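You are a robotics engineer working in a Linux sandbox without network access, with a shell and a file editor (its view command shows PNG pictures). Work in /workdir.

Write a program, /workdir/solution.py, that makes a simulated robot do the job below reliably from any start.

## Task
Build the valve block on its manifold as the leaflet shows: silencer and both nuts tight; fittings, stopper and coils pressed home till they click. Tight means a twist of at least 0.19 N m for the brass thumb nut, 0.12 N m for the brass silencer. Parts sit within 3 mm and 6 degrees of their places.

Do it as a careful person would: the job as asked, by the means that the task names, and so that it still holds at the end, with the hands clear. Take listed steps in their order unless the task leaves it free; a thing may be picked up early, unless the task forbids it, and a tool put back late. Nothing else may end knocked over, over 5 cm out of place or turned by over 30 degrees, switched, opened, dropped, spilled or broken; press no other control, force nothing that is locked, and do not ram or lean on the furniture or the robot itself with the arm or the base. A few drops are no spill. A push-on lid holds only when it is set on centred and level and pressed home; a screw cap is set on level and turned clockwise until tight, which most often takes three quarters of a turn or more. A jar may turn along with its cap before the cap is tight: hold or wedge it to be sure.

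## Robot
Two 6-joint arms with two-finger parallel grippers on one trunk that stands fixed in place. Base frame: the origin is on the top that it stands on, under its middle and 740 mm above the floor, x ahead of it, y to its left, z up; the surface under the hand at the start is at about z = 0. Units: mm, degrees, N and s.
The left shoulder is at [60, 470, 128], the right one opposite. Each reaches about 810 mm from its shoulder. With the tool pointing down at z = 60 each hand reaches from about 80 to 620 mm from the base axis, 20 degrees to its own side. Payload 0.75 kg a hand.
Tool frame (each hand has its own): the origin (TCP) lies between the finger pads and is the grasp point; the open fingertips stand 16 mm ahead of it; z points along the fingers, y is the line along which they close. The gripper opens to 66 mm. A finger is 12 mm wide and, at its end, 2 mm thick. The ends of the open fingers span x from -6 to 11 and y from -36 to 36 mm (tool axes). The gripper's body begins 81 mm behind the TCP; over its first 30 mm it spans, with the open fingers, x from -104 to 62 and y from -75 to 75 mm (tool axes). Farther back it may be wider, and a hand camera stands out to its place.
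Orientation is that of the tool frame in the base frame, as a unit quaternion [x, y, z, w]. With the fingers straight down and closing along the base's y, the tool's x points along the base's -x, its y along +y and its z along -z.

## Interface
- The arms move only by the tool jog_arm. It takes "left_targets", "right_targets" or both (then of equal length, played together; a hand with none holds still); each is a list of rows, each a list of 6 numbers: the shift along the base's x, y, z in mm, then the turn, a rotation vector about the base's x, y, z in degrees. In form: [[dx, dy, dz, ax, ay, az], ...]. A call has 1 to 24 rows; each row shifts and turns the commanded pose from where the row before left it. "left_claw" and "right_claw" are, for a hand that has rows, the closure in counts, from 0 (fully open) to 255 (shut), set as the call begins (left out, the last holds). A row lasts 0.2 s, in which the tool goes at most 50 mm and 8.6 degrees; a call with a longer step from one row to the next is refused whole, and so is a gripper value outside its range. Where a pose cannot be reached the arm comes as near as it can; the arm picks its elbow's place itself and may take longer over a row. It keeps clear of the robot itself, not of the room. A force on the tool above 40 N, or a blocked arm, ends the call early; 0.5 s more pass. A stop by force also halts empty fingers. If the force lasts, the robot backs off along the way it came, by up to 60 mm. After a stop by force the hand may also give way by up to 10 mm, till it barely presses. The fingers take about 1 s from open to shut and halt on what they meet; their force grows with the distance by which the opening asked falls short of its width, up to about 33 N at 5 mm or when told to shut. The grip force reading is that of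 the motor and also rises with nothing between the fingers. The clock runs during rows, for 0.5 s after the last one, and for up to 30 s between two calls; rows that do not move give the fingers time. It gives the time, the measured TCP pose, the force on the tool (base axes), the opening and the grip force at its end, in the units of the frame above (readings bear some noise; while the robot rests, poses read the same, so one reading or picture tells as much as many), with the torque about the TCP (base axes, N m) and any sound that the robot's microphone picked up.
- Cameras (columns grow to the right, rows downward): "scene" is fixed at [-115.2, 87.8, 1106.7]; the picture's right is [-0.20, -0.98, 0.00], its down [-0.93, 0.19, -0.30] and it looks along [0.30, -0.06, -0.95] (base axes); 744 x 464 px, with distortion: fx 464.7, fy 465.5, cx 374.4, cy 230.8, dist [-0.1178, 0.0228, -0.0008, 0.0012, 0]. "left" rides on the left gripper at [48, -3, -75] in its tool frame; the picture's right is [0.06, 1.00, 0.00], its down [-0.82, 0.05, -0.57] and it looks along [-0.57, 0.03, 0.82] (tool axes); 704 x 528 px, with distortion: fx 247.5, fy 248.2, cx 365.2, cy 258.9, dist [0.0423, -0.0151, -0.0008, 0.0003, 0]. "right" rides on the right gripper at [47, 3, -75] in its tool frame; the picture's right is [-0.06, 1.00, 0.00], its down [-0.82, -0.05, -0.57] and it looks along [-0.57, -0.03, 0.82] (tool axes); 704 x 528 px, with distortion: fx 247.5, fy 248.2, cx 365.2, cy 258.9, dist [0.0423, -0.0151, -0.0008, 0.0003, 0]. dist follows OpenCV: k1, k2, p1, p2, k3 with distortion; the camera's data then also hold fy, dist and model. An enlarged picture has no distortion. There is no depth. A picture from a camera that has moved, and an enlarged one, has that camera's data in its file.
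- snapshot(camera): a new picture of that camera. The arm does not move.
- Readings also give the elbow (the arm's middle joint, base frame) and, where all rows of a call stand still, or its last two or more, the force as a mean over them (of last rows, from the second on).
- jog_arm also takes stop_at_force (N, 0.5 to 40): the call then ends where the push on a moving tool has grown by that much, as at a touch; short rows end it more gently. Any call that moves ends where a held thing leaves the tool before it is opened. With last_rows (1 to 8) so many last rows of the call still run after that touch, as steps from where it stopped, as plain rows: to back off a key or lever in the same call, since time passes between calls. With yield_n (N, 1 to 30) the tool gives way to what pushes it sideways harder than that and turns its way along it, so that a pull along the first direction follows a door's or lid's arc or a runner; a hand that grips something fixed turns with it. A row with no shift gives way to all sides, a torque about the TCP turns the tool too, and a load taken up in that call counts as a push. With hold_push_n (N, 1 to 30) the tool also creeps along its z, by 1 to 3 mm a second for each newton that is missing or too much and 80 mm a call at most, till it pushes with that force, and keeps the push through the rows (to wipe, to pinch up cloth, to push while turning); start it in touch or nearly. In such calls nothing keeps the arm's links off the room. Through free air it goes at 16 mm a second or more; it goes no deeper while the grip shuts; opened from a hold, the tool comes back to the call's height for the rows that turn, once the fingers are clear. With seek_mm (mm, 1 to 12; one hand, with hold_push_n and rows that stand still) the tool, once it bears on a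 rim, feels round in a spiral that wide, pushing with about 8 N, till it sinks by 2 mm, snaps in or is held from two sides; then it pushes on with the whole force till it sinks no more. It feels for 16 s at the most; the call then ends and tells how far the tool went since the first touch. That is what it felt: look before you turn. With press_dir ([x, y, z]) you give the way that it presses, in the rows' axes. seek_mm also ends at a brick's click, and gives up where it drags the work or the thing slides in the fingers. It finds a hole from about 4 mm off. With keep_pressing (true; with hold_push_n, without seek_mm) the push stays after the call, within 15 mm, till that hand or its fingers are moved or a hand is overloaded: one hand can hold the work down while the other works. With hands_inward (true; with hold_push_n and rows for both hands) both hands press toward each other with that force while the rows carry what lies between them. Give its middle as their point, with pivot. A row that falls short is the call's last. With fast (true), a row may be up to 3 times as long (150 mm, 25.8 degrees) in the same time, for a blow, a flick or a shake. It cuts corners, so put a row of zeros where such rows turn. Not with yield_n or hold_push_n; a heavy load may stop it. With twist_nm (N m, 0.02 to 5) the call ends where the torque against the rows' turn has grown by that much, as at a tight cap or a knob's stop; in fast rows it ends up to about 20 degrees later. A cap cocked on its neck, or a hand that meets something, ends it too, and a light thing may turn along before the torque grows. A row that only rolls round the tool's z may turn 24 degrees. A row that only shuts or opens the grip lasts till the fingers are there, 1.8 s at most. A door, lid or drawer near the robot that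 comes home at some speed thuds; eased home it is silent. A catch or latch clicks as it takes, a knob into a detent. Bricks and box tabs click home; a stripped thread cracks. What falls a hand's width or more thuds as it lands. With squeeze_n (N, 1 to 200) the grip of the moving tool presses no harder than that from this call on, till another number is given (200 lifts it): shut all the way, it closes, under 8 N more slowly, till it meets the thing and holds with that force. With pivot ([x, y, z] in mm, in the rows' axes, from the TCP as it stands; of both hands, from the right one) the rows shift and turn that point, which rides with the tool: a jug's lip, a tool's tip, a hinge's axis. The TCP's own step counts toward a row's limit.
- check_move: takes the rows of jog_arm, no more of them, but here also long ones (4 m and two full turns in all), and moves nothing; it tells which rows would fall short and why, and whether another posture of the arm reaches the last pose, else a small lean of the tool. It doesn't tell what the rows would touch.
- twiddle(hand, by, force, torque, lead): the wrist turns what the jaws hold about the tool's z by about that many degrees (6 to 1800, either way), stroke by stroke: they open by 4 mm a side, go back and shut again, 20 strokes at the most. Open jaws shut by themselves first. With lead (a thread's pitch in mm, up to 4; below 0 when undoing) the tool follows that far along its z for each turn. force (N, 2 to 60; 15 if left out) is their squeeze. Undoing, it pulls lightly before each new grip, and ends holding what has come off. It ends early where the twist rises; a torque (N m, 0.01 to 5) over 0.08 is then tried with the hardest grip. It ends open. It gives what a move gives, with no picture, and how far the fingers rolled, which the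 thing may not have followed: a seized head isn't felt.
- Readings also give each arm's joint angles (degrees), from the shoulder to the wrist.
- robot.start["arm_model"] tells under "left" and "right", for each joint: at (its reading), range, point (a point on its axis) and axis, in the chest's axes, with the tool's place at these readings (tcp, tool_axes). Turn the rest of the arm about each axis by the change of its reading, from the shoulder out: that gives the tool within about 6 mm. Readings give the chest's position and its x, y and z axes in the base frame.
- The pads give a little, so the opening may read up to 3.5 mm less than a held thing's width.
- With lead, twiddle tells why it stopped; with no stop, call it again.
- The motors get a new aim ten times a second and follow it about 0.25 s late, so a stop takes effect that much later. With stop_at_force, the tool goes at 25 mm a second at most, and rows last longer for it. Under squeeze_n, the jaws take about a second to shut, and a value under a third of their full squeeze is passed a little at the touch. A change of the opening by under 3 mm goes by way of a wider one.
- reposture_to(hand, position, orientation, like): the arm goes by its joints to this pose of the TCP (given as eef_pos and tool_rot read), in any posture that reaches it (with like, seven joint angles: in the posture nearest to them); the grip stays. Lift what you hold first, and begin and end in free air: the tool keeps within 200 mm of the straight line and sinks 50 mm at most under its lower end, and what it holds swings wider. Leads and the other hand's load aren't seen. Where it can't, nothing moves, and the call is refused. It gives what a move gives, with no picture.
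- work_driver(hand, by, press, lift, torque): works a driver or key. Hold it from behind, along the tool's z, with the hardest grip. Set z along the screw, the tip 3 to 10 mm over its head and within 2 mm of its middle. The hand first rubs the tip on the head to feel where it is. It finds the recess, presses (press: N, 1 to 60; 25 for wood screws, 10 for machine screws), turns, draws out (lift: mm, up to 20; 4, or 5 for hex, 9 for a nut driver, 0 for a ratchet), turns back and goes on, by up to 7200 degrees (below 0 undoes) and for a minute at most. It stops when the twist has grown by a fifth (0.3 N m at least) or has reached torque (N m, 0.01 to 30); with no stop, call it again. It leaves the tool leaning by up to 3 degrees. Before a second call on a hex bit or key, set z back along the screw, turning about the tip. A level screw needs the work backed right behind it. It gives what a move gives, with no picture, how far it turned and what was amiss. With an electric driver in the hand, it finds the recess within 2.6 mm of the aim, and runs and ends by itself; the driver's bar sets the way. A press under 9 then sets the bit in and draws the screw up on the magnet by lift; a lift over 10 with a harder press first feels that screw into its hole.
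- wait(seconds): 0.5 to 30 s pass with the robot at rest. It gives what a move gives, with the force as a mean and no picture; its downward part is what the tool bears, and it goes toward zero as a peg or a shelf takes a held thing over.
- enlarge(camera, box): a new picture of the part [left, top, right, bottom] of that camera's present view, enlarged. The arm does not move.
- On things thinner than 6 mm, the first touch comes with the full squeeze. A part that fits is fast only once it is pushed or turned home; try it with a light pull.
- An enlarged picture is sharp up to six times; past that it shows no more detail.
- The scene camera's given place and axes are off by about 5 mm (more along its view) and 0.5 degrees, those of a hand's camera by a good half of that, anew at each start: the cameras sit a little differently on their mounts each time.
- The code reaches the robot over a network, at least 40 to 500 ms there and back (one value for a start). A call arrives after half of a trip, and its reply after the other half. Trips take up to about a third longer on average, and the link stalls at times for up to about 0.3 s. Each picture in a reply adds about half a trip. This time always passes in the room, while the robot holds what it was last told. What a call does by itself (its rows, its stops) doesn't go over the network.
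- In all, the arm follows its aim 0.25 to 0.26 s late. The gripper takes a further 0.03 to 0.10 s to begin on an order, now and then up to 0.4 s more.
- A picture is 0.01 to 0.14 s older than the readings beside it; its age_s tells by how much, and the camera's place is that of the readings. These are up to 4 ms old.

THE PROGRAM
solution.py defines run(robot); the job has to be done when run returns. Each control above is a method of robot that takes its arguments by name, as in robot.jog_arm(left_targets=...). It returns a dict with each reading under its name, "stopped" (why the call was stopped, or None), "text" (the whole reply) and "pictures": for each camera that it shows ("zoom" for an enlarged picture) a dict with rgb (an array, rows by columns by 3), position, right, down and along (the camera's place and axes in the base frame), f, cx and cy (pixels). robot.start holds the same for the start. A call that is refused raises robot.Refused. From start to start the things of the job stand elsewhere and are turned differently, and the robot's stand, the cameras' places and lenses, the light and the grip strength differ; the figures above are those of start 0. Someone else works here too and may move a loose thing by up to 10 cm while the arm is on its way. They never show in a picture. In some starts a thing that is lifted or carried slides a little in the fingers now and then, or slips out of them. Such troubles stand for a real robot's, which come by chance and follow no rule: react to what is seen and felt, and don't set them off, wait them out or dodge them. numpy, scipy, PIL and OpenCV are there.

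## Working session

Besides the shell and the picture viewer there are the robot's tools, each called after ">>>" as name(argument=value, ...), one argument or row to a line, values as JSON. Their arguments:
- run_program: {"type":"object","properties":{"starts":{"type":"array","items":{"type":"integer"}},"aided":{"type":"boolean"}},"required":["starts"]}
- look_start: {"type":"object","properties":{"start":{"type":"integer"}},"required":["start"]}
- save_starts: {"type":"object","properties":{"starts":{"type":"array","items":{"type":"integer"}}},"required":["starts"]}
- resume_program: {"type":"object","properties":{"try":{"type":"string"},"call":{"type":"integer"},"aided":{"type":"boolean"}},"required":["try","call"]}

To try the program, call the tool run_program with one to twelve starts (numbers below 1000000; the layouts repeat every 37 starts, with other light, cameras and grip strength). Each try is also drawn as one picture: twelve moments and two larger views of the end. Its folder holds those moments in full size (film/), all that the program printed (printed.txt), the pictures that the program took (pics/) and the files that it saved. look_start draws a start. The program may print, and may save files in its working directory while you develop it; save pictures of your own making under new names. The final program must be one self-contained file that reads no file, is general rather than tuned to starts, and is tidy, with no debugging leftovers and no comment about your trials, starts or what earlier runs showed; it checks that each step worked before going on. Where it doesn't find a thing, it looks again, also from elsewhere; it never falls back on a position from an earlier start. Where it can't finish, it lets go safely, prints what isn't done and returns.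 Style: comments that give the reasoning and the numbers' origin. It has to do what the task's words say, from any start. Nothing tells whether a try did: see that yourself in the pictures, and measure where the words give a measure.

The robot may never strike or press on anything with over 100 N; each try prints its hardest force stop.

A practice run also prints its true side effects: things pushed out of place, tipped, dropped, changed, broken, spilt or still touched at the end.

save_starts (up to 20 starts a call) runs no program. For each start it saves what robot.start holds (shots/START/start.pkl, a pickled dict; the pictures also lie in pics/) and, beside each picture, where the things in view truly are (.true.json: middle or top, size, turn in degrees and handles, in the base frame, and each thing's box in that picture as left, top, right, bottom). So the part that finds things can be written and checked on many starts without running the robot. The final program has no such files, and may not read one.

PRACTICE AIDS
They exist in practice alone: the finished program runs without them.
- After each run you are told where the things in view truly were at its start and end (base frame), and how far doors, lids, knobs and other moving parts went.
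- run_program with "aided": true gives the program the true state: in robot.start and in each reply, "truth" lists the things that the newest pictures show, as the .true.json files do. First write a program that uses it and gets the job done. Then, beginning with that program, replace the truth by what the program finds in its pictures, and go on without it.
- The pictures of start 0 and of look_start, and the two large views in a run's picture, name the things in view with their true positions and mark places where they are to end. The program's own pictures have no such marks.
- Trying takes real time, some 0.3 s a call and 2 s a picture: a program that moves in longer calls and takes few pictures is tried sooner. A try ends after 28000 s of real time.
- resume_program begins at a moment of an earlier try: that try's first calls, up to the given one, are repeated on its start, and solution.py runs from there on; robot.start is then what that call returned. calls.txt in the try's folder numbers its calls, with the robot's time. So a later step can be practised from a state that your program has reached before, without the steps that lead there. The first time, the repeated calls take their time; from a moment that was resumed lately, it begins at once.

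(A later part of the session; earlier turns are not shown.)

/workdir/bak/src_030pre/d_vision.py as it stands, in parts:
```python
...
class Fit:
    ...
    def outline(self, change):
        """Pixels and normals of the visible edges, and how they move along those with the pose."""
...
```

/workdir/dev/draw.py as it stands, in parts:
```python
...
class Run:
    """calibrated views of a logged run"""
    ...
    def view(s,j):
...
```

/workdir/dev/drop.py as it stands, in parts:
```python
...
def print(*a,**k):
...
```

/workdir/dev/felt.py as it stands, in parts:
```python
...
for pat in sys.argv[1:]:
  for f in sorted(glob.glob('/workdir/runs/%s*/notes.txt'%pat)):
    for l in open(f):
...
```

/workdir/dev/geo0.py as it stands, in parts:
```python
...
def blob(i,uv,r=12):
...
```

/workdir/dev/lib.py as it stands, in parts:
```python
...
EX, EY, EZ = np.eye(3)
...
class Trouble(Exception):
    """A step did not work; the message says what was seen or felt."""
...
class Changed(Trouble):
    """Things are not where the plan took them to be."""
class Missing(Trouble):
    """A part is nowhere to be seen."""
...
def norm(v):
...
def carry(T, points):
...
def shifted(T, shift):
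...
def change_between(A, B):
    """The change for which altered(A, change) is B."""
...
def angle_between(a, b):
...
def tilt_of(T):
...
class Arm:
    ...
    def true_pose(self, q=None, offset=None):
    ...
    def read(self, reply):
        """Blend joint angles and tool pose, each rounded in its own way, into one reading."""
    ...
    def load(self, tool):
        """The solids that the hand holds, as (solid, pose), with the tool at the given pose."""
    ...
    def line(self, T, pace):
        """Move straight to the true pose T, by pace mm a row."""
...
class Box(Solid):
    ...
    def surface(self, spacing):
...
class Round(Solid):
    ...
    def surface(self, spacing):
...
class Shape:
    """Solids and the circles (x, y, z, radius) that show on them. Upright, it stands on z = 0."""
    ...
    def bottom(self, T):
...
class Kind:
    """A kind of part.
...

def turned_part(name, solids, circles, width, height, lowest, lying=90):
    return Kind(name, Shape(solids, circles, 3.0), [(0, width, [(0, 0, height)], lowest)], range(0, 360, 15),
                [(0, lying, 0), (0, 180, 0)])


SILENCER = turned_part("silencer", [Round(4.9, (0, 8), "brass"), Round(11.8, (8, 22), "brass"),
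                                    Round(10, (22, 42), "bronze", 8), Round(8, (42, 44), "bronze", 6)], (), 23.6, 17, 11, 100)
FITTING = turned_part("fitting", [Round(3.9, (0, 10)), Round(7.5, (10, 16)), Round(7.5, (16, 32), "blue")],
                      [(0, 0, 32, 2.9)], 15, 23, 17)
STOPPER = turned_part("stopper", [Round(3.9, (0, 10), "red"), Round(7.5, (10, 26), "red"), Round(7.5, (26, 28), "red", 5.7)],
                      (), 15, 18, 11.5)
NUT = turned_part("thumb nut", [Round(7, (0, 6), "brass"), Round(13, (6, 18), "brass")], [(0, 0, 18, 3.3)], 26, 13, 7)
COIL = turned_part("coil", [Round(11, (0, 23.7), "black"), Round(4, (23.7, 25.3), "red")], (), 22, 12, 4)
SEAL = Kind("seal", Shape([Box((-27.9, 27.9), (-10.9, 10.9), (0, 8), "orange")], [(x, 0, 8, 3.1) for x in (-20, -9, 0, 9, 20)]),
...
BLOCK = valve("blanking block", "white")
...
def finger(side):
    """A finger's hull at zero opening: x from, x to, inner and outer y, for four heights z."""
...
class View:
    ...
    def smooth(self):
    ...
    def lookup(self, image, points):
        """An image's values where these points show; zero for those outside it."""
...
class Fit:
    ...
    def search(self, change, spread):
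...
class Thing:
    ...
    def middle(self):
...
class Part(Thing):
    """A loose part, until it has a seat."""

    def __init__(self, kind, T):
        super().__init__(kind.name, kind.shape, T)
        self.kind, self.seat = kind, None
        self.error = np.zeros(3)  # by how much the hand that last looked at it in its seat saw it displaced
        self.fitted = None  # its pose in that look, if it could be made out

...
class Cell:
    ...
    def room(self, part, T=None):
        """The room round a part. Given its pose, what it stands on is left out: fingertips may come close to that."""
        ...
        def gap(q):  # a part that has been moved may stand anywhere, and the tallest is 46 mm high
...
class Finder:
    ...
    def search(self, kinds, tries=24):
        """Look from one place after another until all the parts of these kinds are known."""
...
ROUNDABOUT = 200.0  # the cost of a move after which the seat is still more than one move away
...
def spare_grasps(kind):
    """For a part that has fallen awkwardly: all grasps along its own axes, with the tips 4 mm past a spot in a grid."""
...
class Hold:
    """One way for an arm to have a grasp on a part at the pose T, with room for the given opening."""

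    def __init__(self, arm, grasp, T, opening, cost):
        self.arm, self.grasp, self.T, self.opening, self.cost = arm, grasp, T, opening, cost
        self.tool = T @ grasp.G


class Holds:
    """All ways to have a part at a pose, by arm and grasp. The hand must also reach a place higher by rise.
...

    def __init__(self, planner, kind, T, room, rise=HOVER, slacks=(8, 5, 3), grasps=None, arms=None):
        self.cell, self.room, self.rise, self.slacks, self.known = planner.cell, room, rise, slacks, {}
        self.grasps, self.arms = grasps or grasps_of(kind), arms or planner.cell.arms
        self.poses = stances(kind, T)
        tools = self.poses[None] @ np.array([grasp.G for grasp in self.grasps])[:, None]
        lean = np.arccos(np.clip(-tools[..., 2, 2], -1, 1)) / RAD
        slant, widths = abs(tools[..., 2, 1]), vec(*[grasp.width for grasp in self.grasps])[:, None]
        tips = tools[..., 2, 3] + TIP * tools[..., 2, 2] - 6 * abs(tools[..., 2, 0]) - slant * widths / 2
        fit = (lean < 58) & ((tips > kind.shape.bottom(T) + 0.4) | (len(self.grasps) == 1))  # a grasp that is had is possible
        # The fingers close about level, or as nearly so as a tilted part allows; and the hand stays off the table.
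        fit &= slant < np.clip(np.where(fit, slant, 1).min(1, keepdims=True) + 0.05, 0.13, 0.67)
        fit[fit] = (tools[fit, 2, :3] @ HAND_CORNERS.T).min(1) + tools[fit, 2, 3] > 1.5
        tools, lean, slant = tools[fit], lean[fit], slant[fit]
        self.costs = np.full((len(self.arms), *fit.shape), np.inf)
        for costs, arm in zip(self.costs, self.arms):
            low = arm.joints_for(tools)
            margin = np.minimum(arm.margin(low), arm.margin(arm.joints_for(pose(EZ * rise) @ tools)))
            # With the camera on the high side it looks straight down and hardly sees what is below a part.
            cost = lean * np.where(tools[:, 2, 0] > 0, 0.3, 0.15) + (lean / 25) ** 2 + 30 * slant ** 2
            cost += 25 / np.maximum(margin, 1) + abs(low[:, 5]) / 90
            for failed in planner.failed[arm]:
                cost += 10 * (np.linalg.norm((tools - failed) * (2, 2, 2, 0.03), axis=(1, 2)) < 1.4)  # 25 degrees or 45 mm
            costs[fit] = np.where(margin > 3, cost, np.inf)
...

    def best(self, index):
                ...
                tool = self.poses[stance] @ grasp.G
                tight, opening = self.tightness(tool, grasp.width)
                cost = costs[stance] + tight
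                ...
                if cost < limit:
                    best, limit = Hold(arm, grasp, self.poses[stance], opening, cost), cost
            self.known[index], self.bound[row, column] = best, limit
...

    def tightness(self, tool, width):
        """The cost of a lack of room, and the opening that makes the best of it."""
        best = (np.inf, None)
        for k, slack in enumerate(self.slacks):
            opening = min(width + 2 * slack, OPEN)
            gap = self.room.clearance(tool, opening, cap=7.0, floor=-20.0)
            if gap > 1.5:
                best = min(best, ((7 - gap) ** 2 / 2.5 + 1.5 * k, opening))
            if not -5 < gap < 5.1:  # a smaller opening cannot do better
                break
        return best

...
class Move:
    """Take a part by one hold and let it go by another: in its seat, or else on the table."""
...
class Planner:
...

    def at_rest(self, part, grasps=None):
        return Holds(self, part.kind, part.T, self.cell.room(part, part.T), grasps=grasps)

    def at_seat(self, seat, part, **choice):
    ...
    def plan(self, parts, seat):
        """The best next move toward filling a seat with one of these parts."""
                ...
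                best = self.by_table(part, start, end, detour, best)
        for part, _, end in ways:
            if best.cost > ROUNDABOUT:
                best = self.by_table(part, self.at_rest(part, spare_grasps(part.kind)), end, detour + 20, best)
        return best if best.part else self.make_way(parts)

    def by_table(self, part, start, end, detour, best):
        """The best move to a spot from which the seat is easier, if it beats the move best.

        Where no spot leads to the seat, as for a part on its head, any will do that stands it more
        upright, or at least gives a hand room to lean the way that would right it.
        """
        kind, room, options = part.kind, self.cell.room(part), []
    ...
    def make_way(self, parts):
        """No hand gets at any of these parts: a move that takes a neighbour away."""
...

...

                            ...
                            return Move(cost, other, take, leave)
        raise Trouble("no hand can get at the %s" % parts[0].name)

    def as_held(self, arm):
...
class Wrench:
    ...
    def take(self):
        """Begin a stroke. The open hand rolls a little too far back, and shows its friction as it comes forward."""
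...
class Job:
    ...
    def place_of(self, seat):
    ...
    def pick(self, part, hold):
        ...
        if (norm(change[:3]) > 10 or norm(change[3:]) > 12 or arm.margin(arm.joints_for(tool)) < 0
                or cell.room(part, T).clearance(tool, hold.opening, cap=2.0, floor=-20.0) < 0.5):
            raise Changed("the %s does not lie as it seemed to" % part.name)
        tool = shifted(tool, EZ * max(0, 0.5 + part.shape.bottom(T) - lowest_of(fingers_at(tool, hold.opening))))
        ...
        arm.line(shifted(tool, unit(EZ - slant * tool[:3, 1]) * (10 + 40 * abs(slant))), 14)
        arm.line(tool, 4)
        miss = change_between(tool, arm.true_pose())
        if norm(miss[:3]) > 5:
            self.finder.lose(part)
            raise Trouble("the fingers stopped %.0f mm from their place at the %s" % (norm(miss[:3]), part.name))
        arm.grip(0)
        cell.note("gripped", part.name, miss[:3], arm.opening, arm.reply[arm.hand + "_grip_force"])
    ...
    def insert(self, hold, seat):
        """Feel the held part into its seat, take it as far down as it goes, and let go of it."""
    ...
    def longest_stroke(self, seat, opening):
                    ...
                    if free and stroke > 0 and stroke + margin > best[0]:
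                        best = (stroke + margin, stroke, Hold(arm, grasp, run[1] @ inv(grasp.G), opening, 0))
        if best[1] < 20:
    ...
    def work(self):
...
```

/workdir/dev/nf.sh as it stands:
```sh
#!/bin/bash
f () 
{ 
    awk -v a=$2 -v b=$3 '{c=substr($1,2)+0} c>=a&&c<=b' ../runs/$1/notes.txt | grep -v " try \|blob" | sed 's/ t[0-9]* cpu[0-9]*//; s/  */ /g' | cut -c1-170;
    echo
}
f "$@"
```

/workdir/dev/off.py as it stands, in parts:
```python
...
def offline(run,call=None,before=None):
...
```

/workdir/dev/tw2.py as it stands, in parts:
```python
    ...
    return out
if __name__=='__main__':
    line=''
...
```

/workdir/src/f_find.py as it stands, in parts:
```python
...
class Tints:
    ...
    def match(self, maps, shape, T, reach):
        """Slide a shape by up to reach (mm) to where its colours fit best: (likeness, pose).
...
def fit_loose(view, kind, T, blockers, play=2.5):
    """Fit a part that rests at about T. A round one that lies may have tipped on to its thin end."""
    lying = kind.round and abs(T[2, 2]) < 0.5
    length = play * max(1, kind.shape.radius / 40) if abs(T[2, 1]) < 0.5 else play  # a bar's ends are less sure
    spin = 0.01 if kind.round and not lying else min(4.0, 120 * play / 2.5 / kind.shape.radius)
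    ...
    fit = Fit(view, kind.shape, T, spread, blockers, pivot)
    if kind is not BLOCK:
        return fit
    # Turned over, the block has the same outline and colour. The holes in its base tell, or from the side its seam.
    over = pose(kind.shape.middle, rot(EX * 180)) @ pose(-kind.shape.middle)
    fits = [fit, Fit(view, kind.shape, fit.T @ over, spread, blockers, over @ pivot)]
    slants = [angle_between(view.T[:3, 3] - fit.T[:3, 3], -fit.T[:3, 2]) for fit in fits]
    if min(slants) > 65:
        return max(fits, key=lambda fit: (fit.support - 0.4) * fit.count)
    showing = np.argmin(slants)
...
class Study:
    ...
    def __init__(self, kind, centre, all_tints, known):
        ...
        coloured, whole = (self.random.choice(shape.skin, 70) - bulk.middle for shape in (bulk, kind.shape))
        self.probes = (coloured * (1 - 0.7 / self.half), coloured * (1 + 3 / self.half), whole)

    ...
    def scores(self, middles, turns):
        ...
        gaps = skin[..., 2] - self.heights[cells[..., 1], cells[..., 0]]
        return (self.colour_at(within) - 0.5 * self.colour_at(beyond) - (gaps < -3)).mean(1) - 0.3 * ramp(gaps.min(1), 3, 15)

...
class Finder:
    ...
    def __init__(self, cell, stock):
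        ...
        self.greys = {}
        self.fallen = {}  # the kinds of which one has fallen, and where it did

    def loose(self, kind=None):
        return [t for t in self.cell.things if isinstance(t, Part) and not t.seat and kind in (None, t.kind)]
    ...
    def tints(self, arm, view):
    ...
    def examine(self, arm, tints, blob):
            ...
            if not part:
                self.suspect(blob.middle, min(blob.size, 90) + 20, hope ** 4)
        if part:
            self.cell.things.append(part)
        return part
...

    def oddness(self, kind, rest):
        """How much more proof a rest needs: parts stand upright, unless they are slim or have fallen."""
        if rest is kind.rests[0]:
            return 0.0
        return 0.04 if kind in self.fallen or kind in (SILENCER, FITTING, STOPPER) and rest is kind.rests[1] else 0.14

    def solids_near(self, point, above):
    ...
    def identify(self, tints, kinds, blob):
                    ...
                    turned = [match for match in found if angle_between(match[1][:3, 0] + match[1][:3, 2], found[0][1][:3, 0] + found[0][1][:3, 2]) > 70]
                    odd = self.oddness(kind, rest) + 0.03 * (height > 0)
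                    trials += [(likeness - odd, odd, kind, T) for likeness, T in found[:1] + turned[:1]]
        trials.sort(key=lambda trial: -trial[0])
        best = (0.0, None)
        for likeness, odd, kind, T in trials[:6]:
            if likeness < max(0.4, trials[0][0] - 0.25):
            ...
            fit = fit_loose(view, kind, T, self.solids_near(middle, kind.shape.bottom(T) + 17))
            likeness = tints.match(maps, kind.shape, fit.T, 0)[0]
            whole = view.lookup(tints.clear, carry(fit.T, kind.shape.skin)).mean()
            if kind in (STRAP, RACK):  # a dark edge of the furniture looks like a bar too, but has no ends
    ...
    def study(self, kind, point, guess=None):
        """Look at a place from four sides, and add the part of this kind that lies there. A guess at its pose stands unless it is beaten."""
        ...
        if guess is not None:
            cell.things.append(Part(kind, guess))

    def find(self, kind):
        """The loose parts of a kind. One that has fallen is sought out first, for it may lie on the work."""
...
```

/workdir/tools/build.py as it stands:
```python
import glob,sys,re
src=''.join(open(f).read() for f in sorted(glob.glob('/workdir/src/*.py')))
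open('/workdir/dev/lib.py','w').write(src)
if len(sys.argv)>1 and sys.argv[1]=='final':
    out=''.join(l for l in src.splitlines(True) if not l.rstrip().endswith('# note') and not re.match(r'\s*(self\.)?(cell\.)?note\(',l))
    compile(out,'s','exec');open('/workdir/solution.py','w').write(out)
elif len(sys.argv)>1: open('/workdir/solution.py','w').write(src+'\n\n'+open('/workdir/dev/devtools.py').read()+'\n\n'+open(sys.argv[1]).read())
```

```bash
cd /workdir/dev; python3 cmd.py 030_start13 left 590 616; cat calls.py; python3 calls.py 030_start14 652 660 | cut -c1-330;python3 calls.py 030_start14 675 679 | cut -c1-330; bash nf.sh 030_start14 636 655;  bash nf.sh 030_start14 690 708
```

```text
591 12 o17 [-12.5   2.3  56.2] q [-32.5  35.   33.9] cmd-rest [0.1 0.4 0.2 0.2 1.5 0.1] axis -1.0
596 6 o24 [-14.6   3.6 101.1] q [-31.9  25.3  33.7] cmd-rest [ 0.2 -0.1 -0.5  0.2  0.4  0. ] axis -1.0
599 13 o66 [86.5 46.5 45.1] q [-25.7  24.4  -1.4] cmd-rest [ 0.2  0.3 -0.6  0.2  0.6  0.1] axis -1.0
602 5 o42 [88.1 46.5 11.7] q [-25.2  29.9  -1.4] cmd-rest [ 0.1  0.6 -1.  -0.   0.8  0. ] axis -1.0
603 6 o42 [88.1 46.4  3.2] q [-24.6  30.3  -1.5] cmd-rest [ 0.1  0.5 -0.6 -0.   0.2  0.1] axis -1.0
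605 6 o42 [87.8 45.4 46.5] q [-24.   20.9  -1.3] cmd-rest [ 0.2 -0.4 -0.2  0.1  0.3  0. ] axis -1.0
607 10 o66 [ 17.7 132.2 213.3] q [-64.2  59.1   3.5] cmd-rest [ 0.2  0.1 -0.9  0.4  0.8 -0.2] axis -1.0
610 10 o66 [88.  45.5 46.5] q [-23.8  20.4  29.5] cmd-rest [ 0.1 -0.   0.2  0.1 -0.1 -0.1] axis -1.0
613 5 o42 [86.6 47.   7.9] q [-24.5  29.2  29.8] cmd-rest [ 0.1  0.1 -0.9  0.2  0.6 -0.1] axis -1.0
614 5 o42 [87.9 46.2 -0.7] q [-23.6  29.   29.9] cmd-rest [ 0.1 -0.  -0.3  0.2  0.1 -0.1] axis -1.0
616 6 o24 [87.9 45.3 37.6] q [-23.   20.6  29.4] cmd-rest [ 0.1 -0.6 -0.7  0.1  0.4  0. ] axis -1.0
# calls.py run a b: pose, twist and stops of calls
from draw import *
import sys
R=Run(sys.argv[1])
for i in range(int(sys.argv[2]),int(sys.argv[3])+1):
    n,k,r=R.log[i]
    if 'left_opening' not in r: print(i,n);continue
    h='left' if any(x.startswith('left') for x in k) else 'right' if any(x.startswith('right') for x in k) else h
    a=R.A[h];a.read(r);T=a.true_pose();rows=np.array(k.get(h+'_targets',[[0]*6]))
    print(i,n[:4],h[0],len(rows),rows.sum(0).round(1),'claw',k.get(h+'_claw'),'o',a.opening,carry(inv(R.M),T[:3,3]).round(1),'q5 %.0f'%a.q[5],'F',a.force,'tw %.2f'%-(a.torque@T[:3,2]),r.get('heard',''),(r['stopped'] or '')[:60])
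652 check_move
653 jog_ l 11 [ -1.3  -0.5 -13.4  -0.2  -0.1   0.1] claw 0 o 65.8 [-72.5 337.4  45.2] q5 11 F [ 5.1 -1.2 -0.8] tw -0.08  
654 snapshot
655 enlarge
656 jog_ l 5 [ -1.1   1.7 -30.8  -0.3  -0.    0.2] claw 0 o 65.8 [-73.  337.5  42.2] q5 11 F [ 1.5 -1.2  3.2] tw 0.03  
657 wait l 1 [0 0 0 0 0 0] claw None o 65.8 [-73.2 337.6  42. ] q5 11 F [0.3 0.1 3.7] tw 0.04  
658 jog_ l 1 [0. 0. 0. 0. 0. 0.] claw 0 o 65.8 [-73.2 337.7  41.9] q5 11 F [ 1.6 -0.8  2.5] tw 0.02  
659 jog_ l 6 [ 1.3 -0.4 46.6 -0.  -0.4  0.4] claw 0 o 65.8 [-76.7 337.9  85.8] q5 11 F [-3.4  2.  -0.9] tw -0.04  
660 jog_ l 1 [0. 0. 0. 0. 0. 0.] claw 0 o 65.8 [-76.6 337.9  85.9] q5 11 F [-3.3  1.2 -1.6] tw -0.03  
675 enlarge
676 jog_ l 5 [ -1.1   0.4 -35.   -0.3  -0.   -0.3] claw 0 o 65.8 [-73.  338.8  43.3] q5 12 F [ 1.6 -0.5  3.1] tw -0.02  
677 wait l 1 [0 0 0 0 0 0] claw None o 65.8 [-73.5 339.   43. ] q5 12 F [ 0.7 -0.9  2. ] tw -0.01  
678 jog_ l 1 [0. 0. 0. 0. 0. 0.] claw 0 o 65.8 [-73.6 339.2  42.7] q5 12 F [ 1.8 -0.2  2.8] tw -0.02  
679 jog_ l 6 [ 0.5 -0.1 46.   0.  -0.1  0.3] claw 0 o 65.8 [-76.1 340.   88.4] q5 13 F [-2.2  0.7  0.6] tw -0.16  
c636 sight 0.77 137 [ 0.4 0.13 0.04 0.09 -0.11 0.08]
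c636 height blue valve 0.75 519 0.00 [-0.57 0.1 0.07 0.3 0.42 -0.64]
c646 == green valve green valve @(192.0 415.6 -3.2 h56 t0) left lean 15.00 w 56 cost 38.02 home
c655 pinpoint green valve 0.67 0.87 @(192.9 416.7 0.8 h56 t0) [ 1.44 -0.05 3.96 -0.15 0.07 0.38]

c698 == green valve green valve @(192.9 416.6 1.2 h56 t0) left lean 30.00 w 56 cost 48.86 @(110.0 210.0 0.0 h150 t0)
c704 pinpoint green valve 0.65 0.88 @(192.3 416.6 0.7 h56 t0) [-0.39 0.54 -0.46 -0.02 -0.3 0.09]
c707 gripped green valve [0.43 0.42 1.46] 55.50 32.50
c708 DROP green valve @(-76.2 338.1 21.0 h57 t1)
```

```bash
cd /workdir/dev; bash nf.sh 030_start17 1351 1400;  bash nf.sh 030_start10 958 1060; python3 near.py 030_start17:1362-1400:431,-322,11 030_start10:974-1000:215,-10,11:90 030_start7:432-460:258,-22,40 030_start14:800-920:262,15,55 030_start17:574-670:196,-206,8 030_start3:990-1230:500,-35,9:90 030_start13:617-800:537,12,9:90 030_start0:500-545:521,154,8:90
```

```text
c1351 DROP coil @(169.5 -398.0 74.2 h133 t90)
c1353 TROUBLE the coil slipped out of the fingers
c1362 == coil 3 coil @(433.4 -332.6 11.0 h133 t89) right lean 50.00 w 22 cost 49.24 @(350.0 0.0 0.0 h90 t0)
c1366 pinpoint coil 0.52 0.79 @(432.9 -331.5 9.7 h133 t92) [ 1.06 -0.49 -2.02 0. 3.21 -0.45]
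c1366 TROUBLE the coil does not lie as it seemed to
c1369 == coil 3 coil @(417.2 -314.8 11.0 h-47 t92) right lean 40.00 w 22 cost 54.75 @(350.0 60.0 0.0 h-90 t0)
c1372 pinpoint coil 0.74 0.62 @(417.1 -316.2 10.6 h-47 t90) [ 1. -1.04 0.14 -0. -2.19 -0.26]
c1372 TROUBLE the coil does not lie as it seemed to
c1375 == coil 3 coil @(433.3 -333.6 10.5 h133 t90) right lean 50.00 w 22 cost 49.59 @(350.0 0.0 0.0 h90 t0)
c1378 pinpoint coil 0.65 0.77 @(432.8 -331.8 9.6 h133 t93) [ 1.66 -0.91 -1.61 0. 2.97 -0.44]
c1378 TROUBLE the coil does not lie as it seemed to
c1381 == coil 3 coil @(417.1 -315.0 10.3 h-47 t92) right lean 40.00 w 22 cost 52.93 @(350.0 60.0 0.0 h-90 t0)
c1384 pinpoint coil 0.75 0.62 @(417.1 -316.4 10.7 h-47 t90) [ 1.11 -0.95 0.62 0. -1.39 -0.01]
c1384 TROUBLE the coil does not lie as it seemed to
c1387 == coil 3 coil @(433.3 -333.8 10.6 h133 t90) right lean 50.00 w 22 cost 49.59 @(350.0 0.0 0.0 h90 t0)
c1390 pinpoint coil 0.63 0.77 @(433.3 -332.1 9.8 h133 t88) [ 1.21 -1.07 -0.28 0. -1.99 -0.03]
c1390 TROUBLE the coil does not lie as it seemed to
c1393 == coil 3 coil @(417.1 -314.9 10.6 h-47 t92) right lean 40.00 w 22 cost 53.03 @(350.0 60.0 0.0 h-90 t0)
c1396 pinpoint coil 0.74 0.62 @(417.1 -316.3 10.8 h-47 t90) [ 1.01 -1.05 0.51 0. -1.52 -0.02]
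c1396 TROUBLE the coil does not lie as it seemed to
c1399 TROUBLE GAVE UP coil 3

c958 DROP coil @(-49.9 -25.6 90.3 h20 t0)
c960 TROUBLE the coil slipped out of the fingers
c974 == coil 2 coil @(164.2 47.6 10.9 h60 t90) left lean 50.00 w 22 cost 49.68 @(200.0 -150.0 0.0 h-45 t0)
c978 pinpoint coil 0.71 0.79 @(166.1 50.9 11.0 h60 t91) [ 3.8 -0.05 -0.1 0. 1.26 -0.15]
c978 TROUBLE the coil does not lie as it seemed to
c983 == coil 2 coil @(177.9 71.2 10.6 h-120 t90) left lean 50.00 w 22 cost 51.90 @(200.0 -150.0 0.0 h-45 t0)
c989 pinpoint coil 0.72 0.80 @(177.4 69.0 10.7 h-120 t88) [ 2.18 0.69 0.42 0. -1.36 0.18]
c989 TROUBLE the coil does not lie as it seemed to
c995 == coil 2 coil @(165.6 48.5 11.3 h60 t91) left lean 40.00 w 22 cost 50.90 @(200.0 0.0 0.0 h-150 t0)
c1000 pinpoint coil 0.77 0.64 @(166.0 50.0 11.6 h60 t90) [ 1.47 0.35 0.57 -0. -1.16 -0.23]
c1003 gripped coil [ 0.24 0.3 -0.59] 20.70 26.80
c1008 in hand coil 0.71 244 [-0.55 0.1 0.44 -0.09 0.53 -0.17] 20.70
c1013 set down coil [-1.24 -0.39 0.31 0.19 0.5 0.52]
c1017 == coil 2 coil @(198.1 -1.6 0.0 h-150 t0) right lean 0.00 w 22 cost 2.06 home
c1022 pinpoint coil 0.75 0.62 @(198.6 -1.5 1.1 h-150 t0) [-0.52 0.07 1.07 0.11 -0.18 -0. ]
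c1022 TROUBLE the coil does not lie as it seemed to
c1027 == coil 2 coil @(112.9 -152.9 11.4 h114 t95) right lean 90.00 w 22 cost 87.21 @(181.0 -113.7 10.9 h-150 t90)
c1031 pinpoint coil 0.64 0.85 @(113.1 -152.8 10.1 h113 t89) [ 0.05 -0.37 -0. -0. -5.86 -0.5 ]
c1034 gripped coil [ 0.54 -0.23 -0.05] 20.90 26.70
c1037 in hand coil 0.68 232 [ 1.35 -0.4 -2.72 -0. -0.5 1.24] 20.90
c1042 set down coil [ 0.25 0.75 1.92 -0.07 -0.15 -0.01]
c1048 == coil 2 coil @(181.2 -112.9 10.9 h-150 t90) right lean 40.00 w 22 cost 48.91 @(170.0 -150.0 0.0 h165 t0)
c1051 pinpoint coil 0.78 0.84 @(181.5 -112.4 11.3 h-150 t90) [-0.52 -0.24 0.42 0. -0.12 0.38]
c1054 gripped coil [-0.3 -0.26 0.8 ] 20.60 26.90
c1058 in hand coil 0.74 260 [-0.33 -0.34 0.42 0.19 0.24 0.34] 20.60
```

View /tmp/m.png

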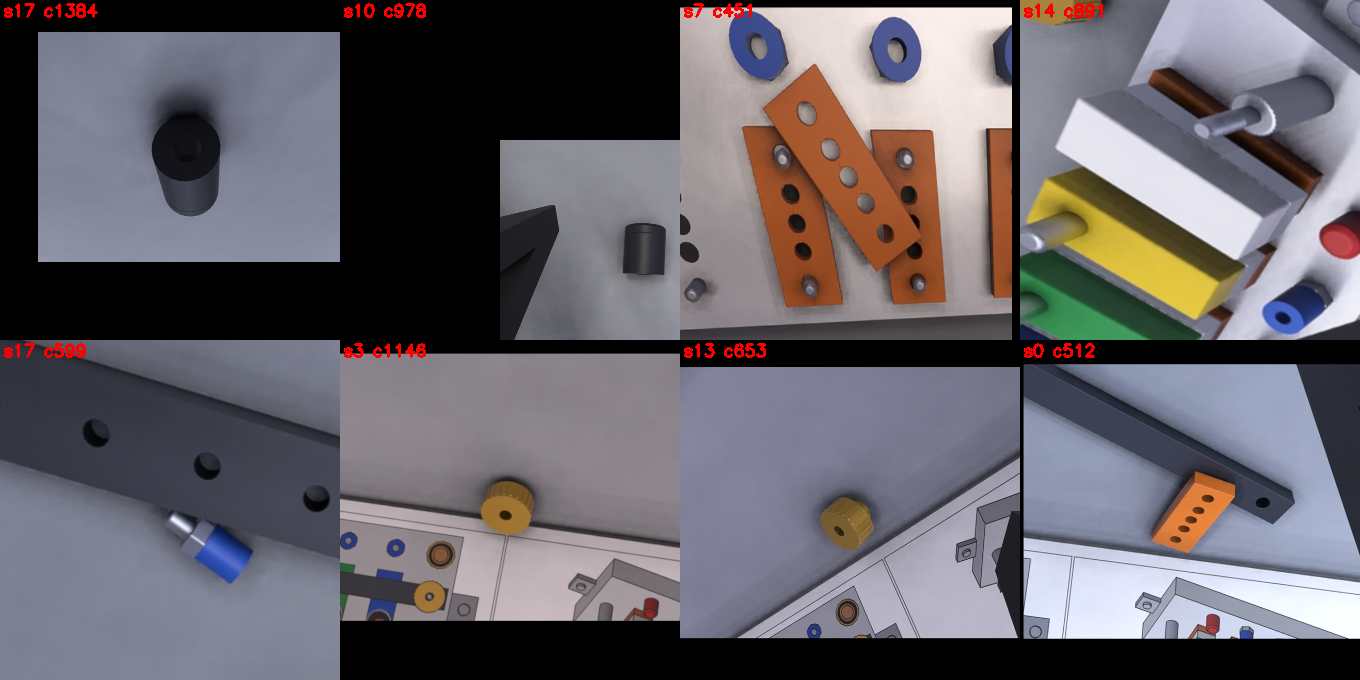

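```bash
cd /workdir/dev; python3 - <<'E'
import glob,re,numpy as np
for run in ('027','029','030'):
    M=[]
    for f in glob.glob('/workdir/runs/%s*/notes.txt'%run):
        for l in open(f):
            m=re.search(r'gripped .*\[(.*)\]',l)
            if m: M.append(list(map(float,m[1].split())))
    M=np.array(M);print(run,len(M),M.mean(0).round(2),M.std(0).round(2),np.percentile(np.linalg.norm(M,axis=1),[50,90,99]).round(1))
from draw import *
R=Run('030_start14')
for i in (653,656,676):
    r=R.log[i][2];a=R.A['left'];a.read(r);print(r['text'][-330:].replace('\n',' '));print(a.q,a.chain.low,a.chain.high,a.offset)
for i in range(640,653): print(i,R.log[i][0],R.log[i][2]['text'][:150] if R.log[i][0]=='check_move' else '')
E
grep -A8 "^c136[56] \|^c137[78] " ../runs/030_start17/notes.txt | grep "^c136[56]\|^c137[78]" | cut -c1-150; grep "try thumb\|blob" ../runs/030_start3/notes.txt | awk '{c=substr($1,2)+0} c>1100&&c<1200' | grep -A1 "try" | head -30| cut -c1-150; python3 pic.py 0.6 3 030_start17:1366,1378,1372 030_start10:989,1022,1000
```

```text
027 250 [ 0.19 -0.03  0.05] [0.82 0.84 0.88] [1.2 2.2 4. ]
029 271 [ 0.15 -0.07 -0.14] [0.86 0.86 0.91] [1.2 2.3 3.5]
030 307 [ 0.21 -0.02 -0.1 ] [0.82 0.85 0.91] [1.3 2.2 3.2]
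t_ft_torque: [0.02, 0.01, -0.02] right_opening: 65.8 right_grip_force: 0.1 right_joint angles: [0.7, -19.7, 0.0, 109.7, 0.7, 89.1, 6.0] right_elbow: [16.5, -474.4, 432.3] left joints allow a turn about the tool's z of: [0.0, -50.0] chest position: [-0.0, 0.0, 128.0] chest axes: [[1.0, 0.0, 0.0], [0.0, 1.0, 0.0], [0.0, 0.0, 1.0]]
[-24.73 -99.48 133.38   3.71  73.79  11.08] [-174.99 -182.8    -9.19 -174.97 -105.05 -175.05] [175.01  -8.8  166.81 175.03 125.95 174.95] [-0.12 -0.18 -0.22 -1.66 -2.3  -3.3 ]
ft_torque: [-0.01, -0.02, -0.02] right_opening: 65.8 right_grip_force: 0.0 right_joint angles: [0.7, -19.7, 0.0, 109.7, 0.7, 89.1, 6.0] right_elbow: [16.5, -474.4, 432.3] left joints allow a turn about the tool's z of: [0.0, -50.0] chest position: [-0.0, 0.0, 128.0] chest axes: [[1.0, 0.0, 0.0], [0.0, 1.0, 0.0], [0.0, 0.0, 1.0]]
[-24.77 -99.08 133.75   3.72  73.1   11.05] [-174.99 -182.8    -9.19 -174.97 -105.05 -175.05] [175.01  -8.8  166.81 175.03 125.95 174.95] [-0.12 -0.18 -0.22 -1.66 -2.3  -3.3 ]
t_ft_torque: [-0.01, -0.03, 0.0] right_opening: 65.8 right_grip_force: 0.0 right_joint angles: [0.7, -19.7, 0.0, 109.7, 0.7, 89.1, 6.0] right_elbow: [16.5, -474.4, 432.3] left joints allow a turn about the tool's z of: [0.0, -50.0] chest position: [-0.0, 0.0, 128.0] chest axes: [[1.0, 0.0, 0.0], [0.0, 1.0, 0.0], [0.0, 0.0, 1.0]]
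[ -23.98 -103.92  136.24    3.52   70.14   11.87] [-174.99 -182.8    -9.19 -174.97 -105.05 -175.05] [175.01  -8.8  166.81 175.03 125.95 174.95] [-0.12 -0.18 -0.22 -1.66 -2.3  -3.3 ]
640 check_move left hand would fall short: row 16, 17, 18, 19, 20 (row 16: the arm would meet the robot's body; short by 6.0 mm and 0.0 degrees; no clear posture rea
641 check_move every row is in reach
642 check_move left hand would fall short: row 16, 17, 18, 19, 20 (row 16: the arm would meet the robot's body; short by 5.0 mm and 0.0 degrees; no clear posture rea
643 check_move every row is in reach
644 check_move left hand would fall short: row 16, 17, 18, 19, 20 (row 16: the arm would meet the robot's body; short by 6.0 mm and 0.0 degrees; no clear posture rea
645 check_move every row is in reach
646 check_move left hand would fall short: row 16, 17, 18, 19, 20 (row 16: the arm would meet the robot's body; short by 5.0 mm and 0.0 degrees; no clear posture rea
647 check_move every row is in reach
648 check_move every row is in reach
649 jog_arm 
650 wait 
651 check_move left hand would fall short: row 11, 12 (row 11: the arm would meet the robot's body; short by 4.0 mm and 0.0 degrees; no clear posture reaches the las
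652 check_move every row is in reach
c1366 t1696 cpu216 pinpoint coil 0.52 0.79 @(432.9 -331.5 9.7 h133 t92) [ 1.06 -0.49 -2.02  0.    3.21 -0.45]
c1366 t1696 cpu217   try coil 0.79 0.68 1.00 False @(417.2 -314.8 11.0 h-47 t92)
c1366 t1696 cpu217   try coil 0.79 0.52 1.00 False @(432.9 -331.5 9.7 h133 t92)
c1366 t1696 cpu217   try coil 0.51 0.38 1.00 False @(423.2 -321.0 25.6 h180 t180)
c1366 t1696 cpu217   try coil 0.46 0.25 1.00 False @(423.0 -321.0 0.3 h0 t0)
c1366 t1696 cpu217 blob black [ 424. -322.    9.] 14.46 coil
c1366 t1696 cpu217 TROUBLE the coil does not lie as it seemed to
c1378 t1719 cpu222 pinpoint coil 0.65 0.77 @(432.8 -331.8 9.6 h133 t93) [ 1.66 -0.91 -1.61  0.    2.97 -0.44]
c1378 t1719 cpu222   try coil 0.82 0.74 1.00 False @(417.1 -315.0 10.3 h-47 t92)
c1378 t1719 cpu222   try coil 0.77 0.64 1.00 False @(432.8 -331.8 9.6 h133 t93)
c1378 t1719 cpu222   try coil 0.51 0.39 1.00 False @(422.8 -320.9 24.9 h180 t180)
c1378 t1719 cpu222 blob black [ 424. -322.    9.] 14.46 coil
c1378 t1719 cpu222 TROUBLE the coil does not lie as it seemed to
c1122 t1438 cpu174   try thumb nut 0.59 0.26 0.73 True @(483.6 -31.7 13.0 h-18 t88)
c1122 t1438 cpu174   try thumb nut 0.58 0.27 0.79 True @(501.7 -38.7 13.9 h176 t99)
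c1122 t1438 cpu174   try thumb nut 0.57 0.93 0.59 True @(495.7 -34.8 -0.4 h-0 t0)
c1122 t1438 cpu174   try thumb nut 0.58 0.60 0.53 True @(496.3 -33.8 21.1 h180 t180)
c1122 t1438 cpu174 blob orange [489. -35.  15.] 16.01 None
c1125 t1442 cpu175   try thumb nut 0.28 0.31 0.42 True @(498.1 -27.1 15.6 h-123 t89)
c1125 t1442 cpu175   try thumb nut 0.48 0.29 0.56 True @(486.2 -46.7 13.1 h56 t90)
c1125 t1442 cpu175   try thumb nut 0.48 0.84 0.60 True @(494.2 -36.3 -0.2 h-0 t0)
c1125 t1442 cpu175   try thumb nut 0.48 0.54 0.39 True @(496.1 -36.2 21.5 h-180 t180)
c1125 t1442 cpu175 blob orange [482. -37.  15.] 14.60 None
c1128 t1444 cpu175   try thumb nut 0.46 0.85 0.61 True @(493.0 -37.0 0.6 h0 t0)
c1128 t1444 cpu175   try thumb nut 0.47 0.30 0.55 True @(485.5 -47.7 12.8 h58 t89)
c1128 t1444 cpu175   try thumb nut 0.43 0.30 0.54 True @(484.2 -26.1 14.9 h-58 t94)
c1128 t1444 cpu175   try thumb nut 0.46 0.53 0.36 True @(496.0 -36.7 21.8 h180 t180)
c1128 t1444 cpu175 blob orange [480. -38.  15.] 14.68 None
c1131 t1447 cpu176   try thumb nut 0.57 0.24 0.83 True @(491.6 -45.2 13.2 h130 t95)
c1131 t1447 cpu176   try thumb nut 0.52 0.32 0.62 True @(485.4 -27.2 13.3 h-46 t91)
c1131 t1447 cpu176   try thumb nut 0.50 0.90 0.61 True @(495.0 -35.7 -0.4 h0 t0)
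c1131 t1447 cpu176   try thumb nut 0.51 0.61 0.42 True @(496.5 -35.2 21.4 h180 t180)
c1131 t1447 cpu176 blob orange [485. -37.  15.] 13.81 None
c1143 t1475 cpu184   try thumb nut 0.39 0.31 0.42 True @(499.1 -28.9 14.9 h-138 t87)
c1143 t1475 cpu184   try thumb nut 0.43 0.26 0.52 True @(486.5 -47.0 15.0 h59 t95)
c1143 t1475 cpu184   try thumb nut 0.46 0.94 0.59 True @(495.0 -37.6 -0.5 h0 t0)
c1143 t1475 cpu184   try thumb nut 0.46 0.64 0.35 True @(497.2 -38.2 21.3 h180 t180)
c1143 t1475 cpu184 blob orange [481. -36.  15.] 15.04 None
c1146 t1478 cpu185   try thumb nut 0.29 0.28 0.37 True @(500.8 -27.2 15.3 h-136 t86)
c1146 t1478 cpu185   try thumb nut 0.41 0.22 0.54 True @(487.0 -47.4 14.3 h59 t94)
c1146 t1478 cpu185   try thumb nut 0.43 0.86 0.56 True @(496.1 -36.0 -0.3 h0 t0)
c1146 t1478 cpu185   try thumb nut 0.44 0.55 0.33 True @(497.7 -36.4 21.9 h180 t180)
c1146 t1478 cpu185 blob orange [484. -36.  15.] 14.42 None
```

View /tmp/m.png

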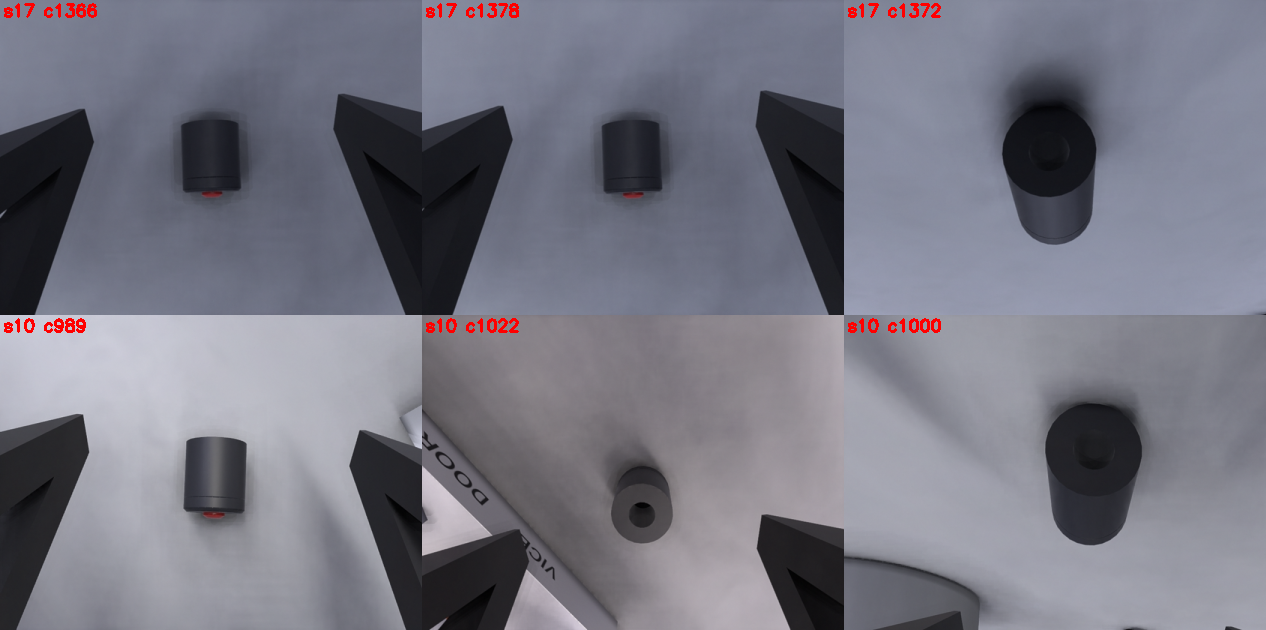

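```bash
cd /workdir; python3 - <<'E'
import sys
sys.path.insert(0,'/workdir/tools'); from sub import sub
# coil ends, nut's slanted rest
sub('c_shapes','''def turned_part(name, solids, circles, width, height, lowest, lying=90):
    return Kind(name, Shape(solids, circles, 3.0), [(0, width, [(0, 0, height)], lowest)], range(0, 360, 15),
                [(0, lying, 0), (0, 180, 0)])
''','''def turned_part(name, solids, circles, width, height, lowest, tilts=(90, 180)):
    return Kind(name, Shape(solids, circles, 3.0), [(0, width, [(0, 0, height)], lowest)], range(0, 360, 15),
                [(0, tilt, 0) for tilt in tilts])
''')
sub('c_shapes','23.6, 17, 11, 100)','23.6, 17, 11, (100, 180))')
sub('c_shapes','26, 13, 7)','26, 13, 7, (90, 180, 44))')
sub('c_shapes','"red")], (), 22, 12, 4)','"red")], [(0, 0, 0, 4.7)], 22, 12, 4)')
sub('f_find','''    lying = kind.round and abs(T[2, 2]) < 0.5
''','''    lying = kind.round and abs(T[2, 2]) < 0.9
''')
sub('f_find','''    if kind is not BLOCK:
        return fit
    # Turned over, the block has the same outline and colour. The holes in its base tell, or from the side its seam.
''','''    if kind not in (BLOCK, COIL):
        return fit
    # Turned over, these have the same outline. The coil's red dot tells; of the block, the holes in its base or else its seam.
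''')
sub('f_find','''    if min(slants) > 65:
''','''    if kind is COIL:
        red = view.smooth[..., 0] > 1.4 * view.smooth[..., 1:].max(-1) + 5
        dots = [view.lookup(red, carry(fit.T, COIL.shape.solids[1].surface(0.8))).mean() for fit in fits]
        return fits[np.argmax(dots if max(dots) > 0.1 else slants)]
    if min(slants) > 65:
''')
sub('f_find','''    def oddness(self, kind, rest):
        """How much more proof a rest needs: parts stand upright, unless they are slim or have fallen."""
        if rest is kind.rests[0]:
            return 0.0
        return 0.04 if kind in self.fallen or kind in (SILENCER, FITTING, STOPPER) and rest is kind.rests[1] else 0.14
''','''    def oddness(self, kind, T):
        """How much more proof a pose needs: parts stand upright on the table, unless they are slim or have fallen."""
        likely = kind in self.fallen or kind in (SILENCER, FITTING, STOPPER) and tilt_of(T) < 135
        return (0.0 if tilt_of(T) < 20 else 0.04 if likely else 0.14) + 0.03 * (kind.shape.bottom(T) > 4)
''')
sub('f_find','''                    odd = self.oddness(kind, rest) + 0.03 * (height > 0)
                    trials += [(likeness - odd, odd, kind, T) for likeness, T in found[:1] + turned[:1]]
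''','''                    trials += [(likeness - self.oddness(kind, T), kind, T) for likeness, T in found[:1] + turned[:1]]
''')
sub('f_find','''        for likeness, odd, kind, T in trials[:6]:''','''        for likeness, kind, T in trials[:6]:''')
sub('f_find','''            likeness = tints.match(maps, kind.shape, fit.T, 0)[0]
            whole''','''            likeness, odd = tints.match(maps, kind.shape, fit.T, 0)[0], self.oddness(kind, fit.T)
            whole''')
# puzzles
sub('f_find','''        self.fallen = {}  # the kinds of which one has fallen, and where it did
''','''        self.fallen = {}  # the kinds of which one has fallen, and where it did
        self.puzzles = []  # (score, kinds, place) of the blobs that nothing was found to fit
''')
sub('f_find','''hope ** 4)
''','''hope ** 4)
                self.puzzles.append((hope, kinds, blob.middle))
''')
s=open('/workdir/src/f_find.py').read()
s=s[:s.index('    def find(self, kind):')]+'''    def hunt(self, kind):
        """Search the table for a missing part, and between times study the likeliest places: where it fell, a puzzling blob, the work."""
        studied, self.puzzles = [], []
        for tries, puzzles in ((4, 0), (8, 9), (12, 9), (0, 0), (0, 0)):
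            if self.search([kind], tries):
                return
            places = [self.fallen[kind]] if kind in self.fallen else []
            places += [place for score, kinds, place in sorted(self.puzzles, key=lambda p: -p[0]) if score > 0.8 and kind in kinds][:puzzles]
            places += [carry(self.cell.manifold.T, (-15, y, 0)) for y in (65, -65)]
            for place in [place for place in places if all(norm((place - other)[:2]) > 60 for other in studied)][:1]:
                self.study(kind, place)
                studied.append(place)

    def find(self, kind):
        """The loose parts of a kind. One that has fallen is sought out first, for it may lie on the work."""
        known = self.loose(kind)
        if known and kind not in self.fallen:
            self.search([kind], 6)
        else:
            self.hunt(kind)
        for part in self.loose(kind) if kind in self.fallen else []:  # one that touches something may lean on it
            others = cKDTree(np.vstack(self.cell.room(part).clouds))
            if part not in known and not part.studied and others.query(carry(part.T, part.shape.skin))[0].min() < 5:
                self.cell.things.remove(part)
                self.study(kind, part.middle(), part.T)
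        if not self.loose(kind):
            raise Missing("no %s was found" % kind.name)
        return self.loose(kind)
'''
open('/workdir/src/f_find.py','w').write(s)
sub('f_find','cell.things.append(Part(kind, guess))','cell.things.append(Part(kind, guess, studied=True))')
sub('e_cell','''    def __init__(self, kind, T):
        super().__init__(kind.name, kind.shape, T)
        self.kind, self.seat = kind, None
''','''    def __init__(self, kind, T, studied=False):
        super().__init__(kind.name, kind.shape, T)
        self.kind, self.seat, self.studied = kind, None, studied
''')
# study: deeper penetration test
sub('f_find','''coloured * (1 + 3 / self.half), whole)''','''coloured * (1 + 3 / self.half), whole * np.resize((1, 0.6), (70, 1)))''')
sub('f_find','''- (gaps < -3)).mean(1)''','''- 2 * (gaps < -3)).mean(1)''')
# tight last resort
sub('g_plan','''    """One way for an arm to have a grasp on a part at the pose T, with room for the given opening."""

    def __init__(self, arm, grasp, T, opening, cost):
        self.arm, self.grasp, self.T, self.opening, self.cost = arm, grasp, T, opening, cost
''','''    """One way for an arm to have a grasp on a part at the pose T. At the given opening, the hand clears all else by gap."""

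    def __init__(self, arm, grasp, T, opening, cost=0.0, gap=7.0):
        self.arm, self.grasp, self.T, self.opening, self.cost, self.gap = arm, grasp, T, opening, cost, gap
''')
sub('i_job','opening, 0))','opening))')
sub('g_plan','''slacks=(8, 5, 3), grasps=None, arms=None):
        self.cell, self.room, self.rise, self.slacks, self.known = planner.cell, room, rise, slacks, {}
''','''slacks=(8, 5, 3), least=1.5, grasps=None, arms=None):
        self.cell, self.room, self.rise, self.slacks, self.least, self.known = planner.cell, room, rise, slacks, least, {}
''')
sub('g_plan','''                tight, opening = self.tightness''','''                tight, opening, gap = self.tightness''')
sub('g_plan','''opening, cost), cost''','''opening, cost, gap), cost''')
sub('g_plan','''        """The cost of a lack of room, and the opening that makes the best of it."""
        best = (np.inf, None)
''','''        """The cost of a lack of room, the opening that makes the best of it, and the gap then. slacks are the choices for each finger."""
        best = (np.inf, None, None)
''')
sub('g_plan','''            if gap > 1.5:
                best = min(best, ((7 - gap) ** 2 / 2.5 + 1.5 * k, opening))
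''','''            if gap > self.least:
                best = min(best, ((7 - gap) ** 2 / 2.5 + 1.5 * k, opening, gap))
''')
sub('g_plan','''    def at_rest(self, part, grasps=None):
        return Holds(self, part.kind, part.T, self.cell.room(part, part.T), grasps=grasps)
''','''    def at_rest(self, part, **choice):
        return Holds(self, part.kind, part.T, self.cell.room(part, part.T), **choice)
''')
sub('g_plan','''        for part, _, end in ways:
            if best.cost > ROUNDABOUT:
                best = self.by_table(part, self.at_rest(part, spare_grasps(part.kind)), end, detour + 20, best)
        return best if best.part else self.make_way(parts)
''','''        for part, _, end in ways:
            if best.cost > ROUNDABOUT:
                best = self.by_table(part, self.at_rest(part, grasps=spare_grasps(part.kind)), end, detour + 20, best)
        best = best if best.part else self.make_way(parts)
        for part, _, end in ways:  # as a last resort the fingers may brush past what a part lies against
            if not best.part:
                best = self.by_table(part, self.at_rest(part, grasps=spare_grasps(part.kind), slacks=(3, 1.8), least=0.0), end, 0, best)
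        if not best.part:
            raise Trouble("no hand can get at the %s" % seat.kind.name)
        return best
''')
sub('g_plan','''        raise Trouble("no hand can get at the %s" % parts[0].name)
''','''        return Move(np.inf)
''')
sub('i_job','''floor=-20.0) < 0.5):
            raise Changed("the %s does not lie''','''floor=-20.0) < min(0.5, hold.gap - 1)):
            raise Changed("the %s does not lie''')
sub('i_job','''        arm.line(tool, 4)
        miss = change_between(tool, arm.true_pose())
''','''        arm.line(tool, 4)
        short = (tool - arm.true_pose())[:3, 3]
        if norm(short) > 3:  # a stretched arm's friction can hold it back by as much
            arm.line(shifted(tool, 0.6 * short), 4)
        miss = change_between(tool, arm.true_pose())
''')
E
python3 tools/build.py
cat > dev/st1.py <<'E'
# replays a dumped study: st1.py RUN_startN call [plan]
from off import *
import sys
def replay(run,call):
    R=Run(run);f=max((f for f in glob.glob(R.d+'study_*.pkl') if int(f.split('_')[-1][:-4])<=call),key=lambda f:int(f.split('_')[-1][:-4]))
    d=pickle.load(open(f,'rb'));R,job=offline(run,call=call);c=job.cell;F=job.finder
    kinds={k.name:k for k in F.stock};c.things=[t for t in c.things if not isinstance(t,Part)]+[Part(kinds[n],T) for n,T in d['things'] if n in kinds]
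    for s in job.seats:
        s.part=None;s.done=False
        for p in F.loose(s.kind):
            if norm(p.T[:3,3]-job.place_of(s)[:3,3])<8 and not s.part: p.seat,s.part=s,p;s.done=s.fast=True
    kind=kinds[d['kind']];F.greys={a:d['greys'].get(a.hand) for a in c.arms};F.fallen[kind]=d['point']
    js=[j for j,p in enumerate(R.pics) if d['calls'][0]<=p[0]<d['calls'][1]]
    last=next(r for n,k,r in R.log[:d['calls'][1]][::-1] if 'left_opening' in r)
    for a in c.arms: a.read(last)
    def look(arm,points=None):
        j=js.pop(0);v=R.view(j);arm.q=R.A[v.hand].q;return v
    c.look=look;c.travel=lambda *a:None;c.note=lambda *v:print(run[4:],call,*[x if not isinstance(x,np.ndarray) else (x[:3,3].round(),round(tilt_of(x))) for x in [round(x,2) if isinstance(x,float) else x for x in v]],flush=True)
    F.study(kind,d['point'],d['guess']);return R,job,kind
if __name__=='__main__':
  for spec in sys.argv[1:]:
    run,call,*plan=spec.split(':');R,job,kind=replay(run,int(call))
    if plan:
        seat=next(s for s in job.seats if s.kind is kind and not s.done);t=time.process_time()
        try:
            m=job.planner.plan([job.cell.things[-1]],seat);print('  ',m.part.name,m.cost,m.take.arm.hand,'w',m.take.grasp.width,'open',m.take.opening,'gap',m.take.gap,'lean',angle_between(m.take.tool[:3,2],-EZ),tilt_of(m.leave.T),time.process_time()-t)
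        except Trouble as e: print(e)
E
cd dev; python3 st1.py 030_start7:432:p 030_start17:596:p 030_start0:530:p 030_start9:1031 030_start13:850 030_start10:836 030_start11:635 030_start3:210
```

```text
start7 432 study seal 4 0.93 0.9 0.48 391 (array([256., -27.,  42.]), 112)
   seal 151.72650750682442 right w 8.0 open 24.0 gap 5.570420164134092 lean 22.36034275697776 90.0 6.099316689000002
start17 596 study fitting 4 1.34 1.39 0.64 316 (array([ 196., -206.,    7.]), 91)
   fitting 101.46932444727987 left w 14.815319999999986 open 18.415319999999987 gap 0.8854658636197934 lean 31.18662246852898 90.0 6.696512317
start0 530 study seal 4 1.63 0.9 0.96 294 (array([522., 154.,  14.]), 168)
   strap 3.3537723068592875 left w 18 open 34 gap 7.0 lean 0.31403012769681665 0.0 5.778663944999998
start9 1031 study thumb nut 4 0.58 0.9 0.6 469 (array([353., -24., 103.]), 179)
start13 850 study thumb nut 4 0.59 0.9 0.34 382 (array([361., -32.,  79.]), 99)
start10 836 study coil 4 1.15 0.9 0.68 403 (array([328.,  -7.,  77.]), 68)
start11 635 study strap 4 1.38 0.9 0.91 1056 (array([339.,  36.,  71.]), 90)
start3 210 study silencer 4 1.4 0.9 0.65 553 (array([258.,  33.,  26.]), 34)
```

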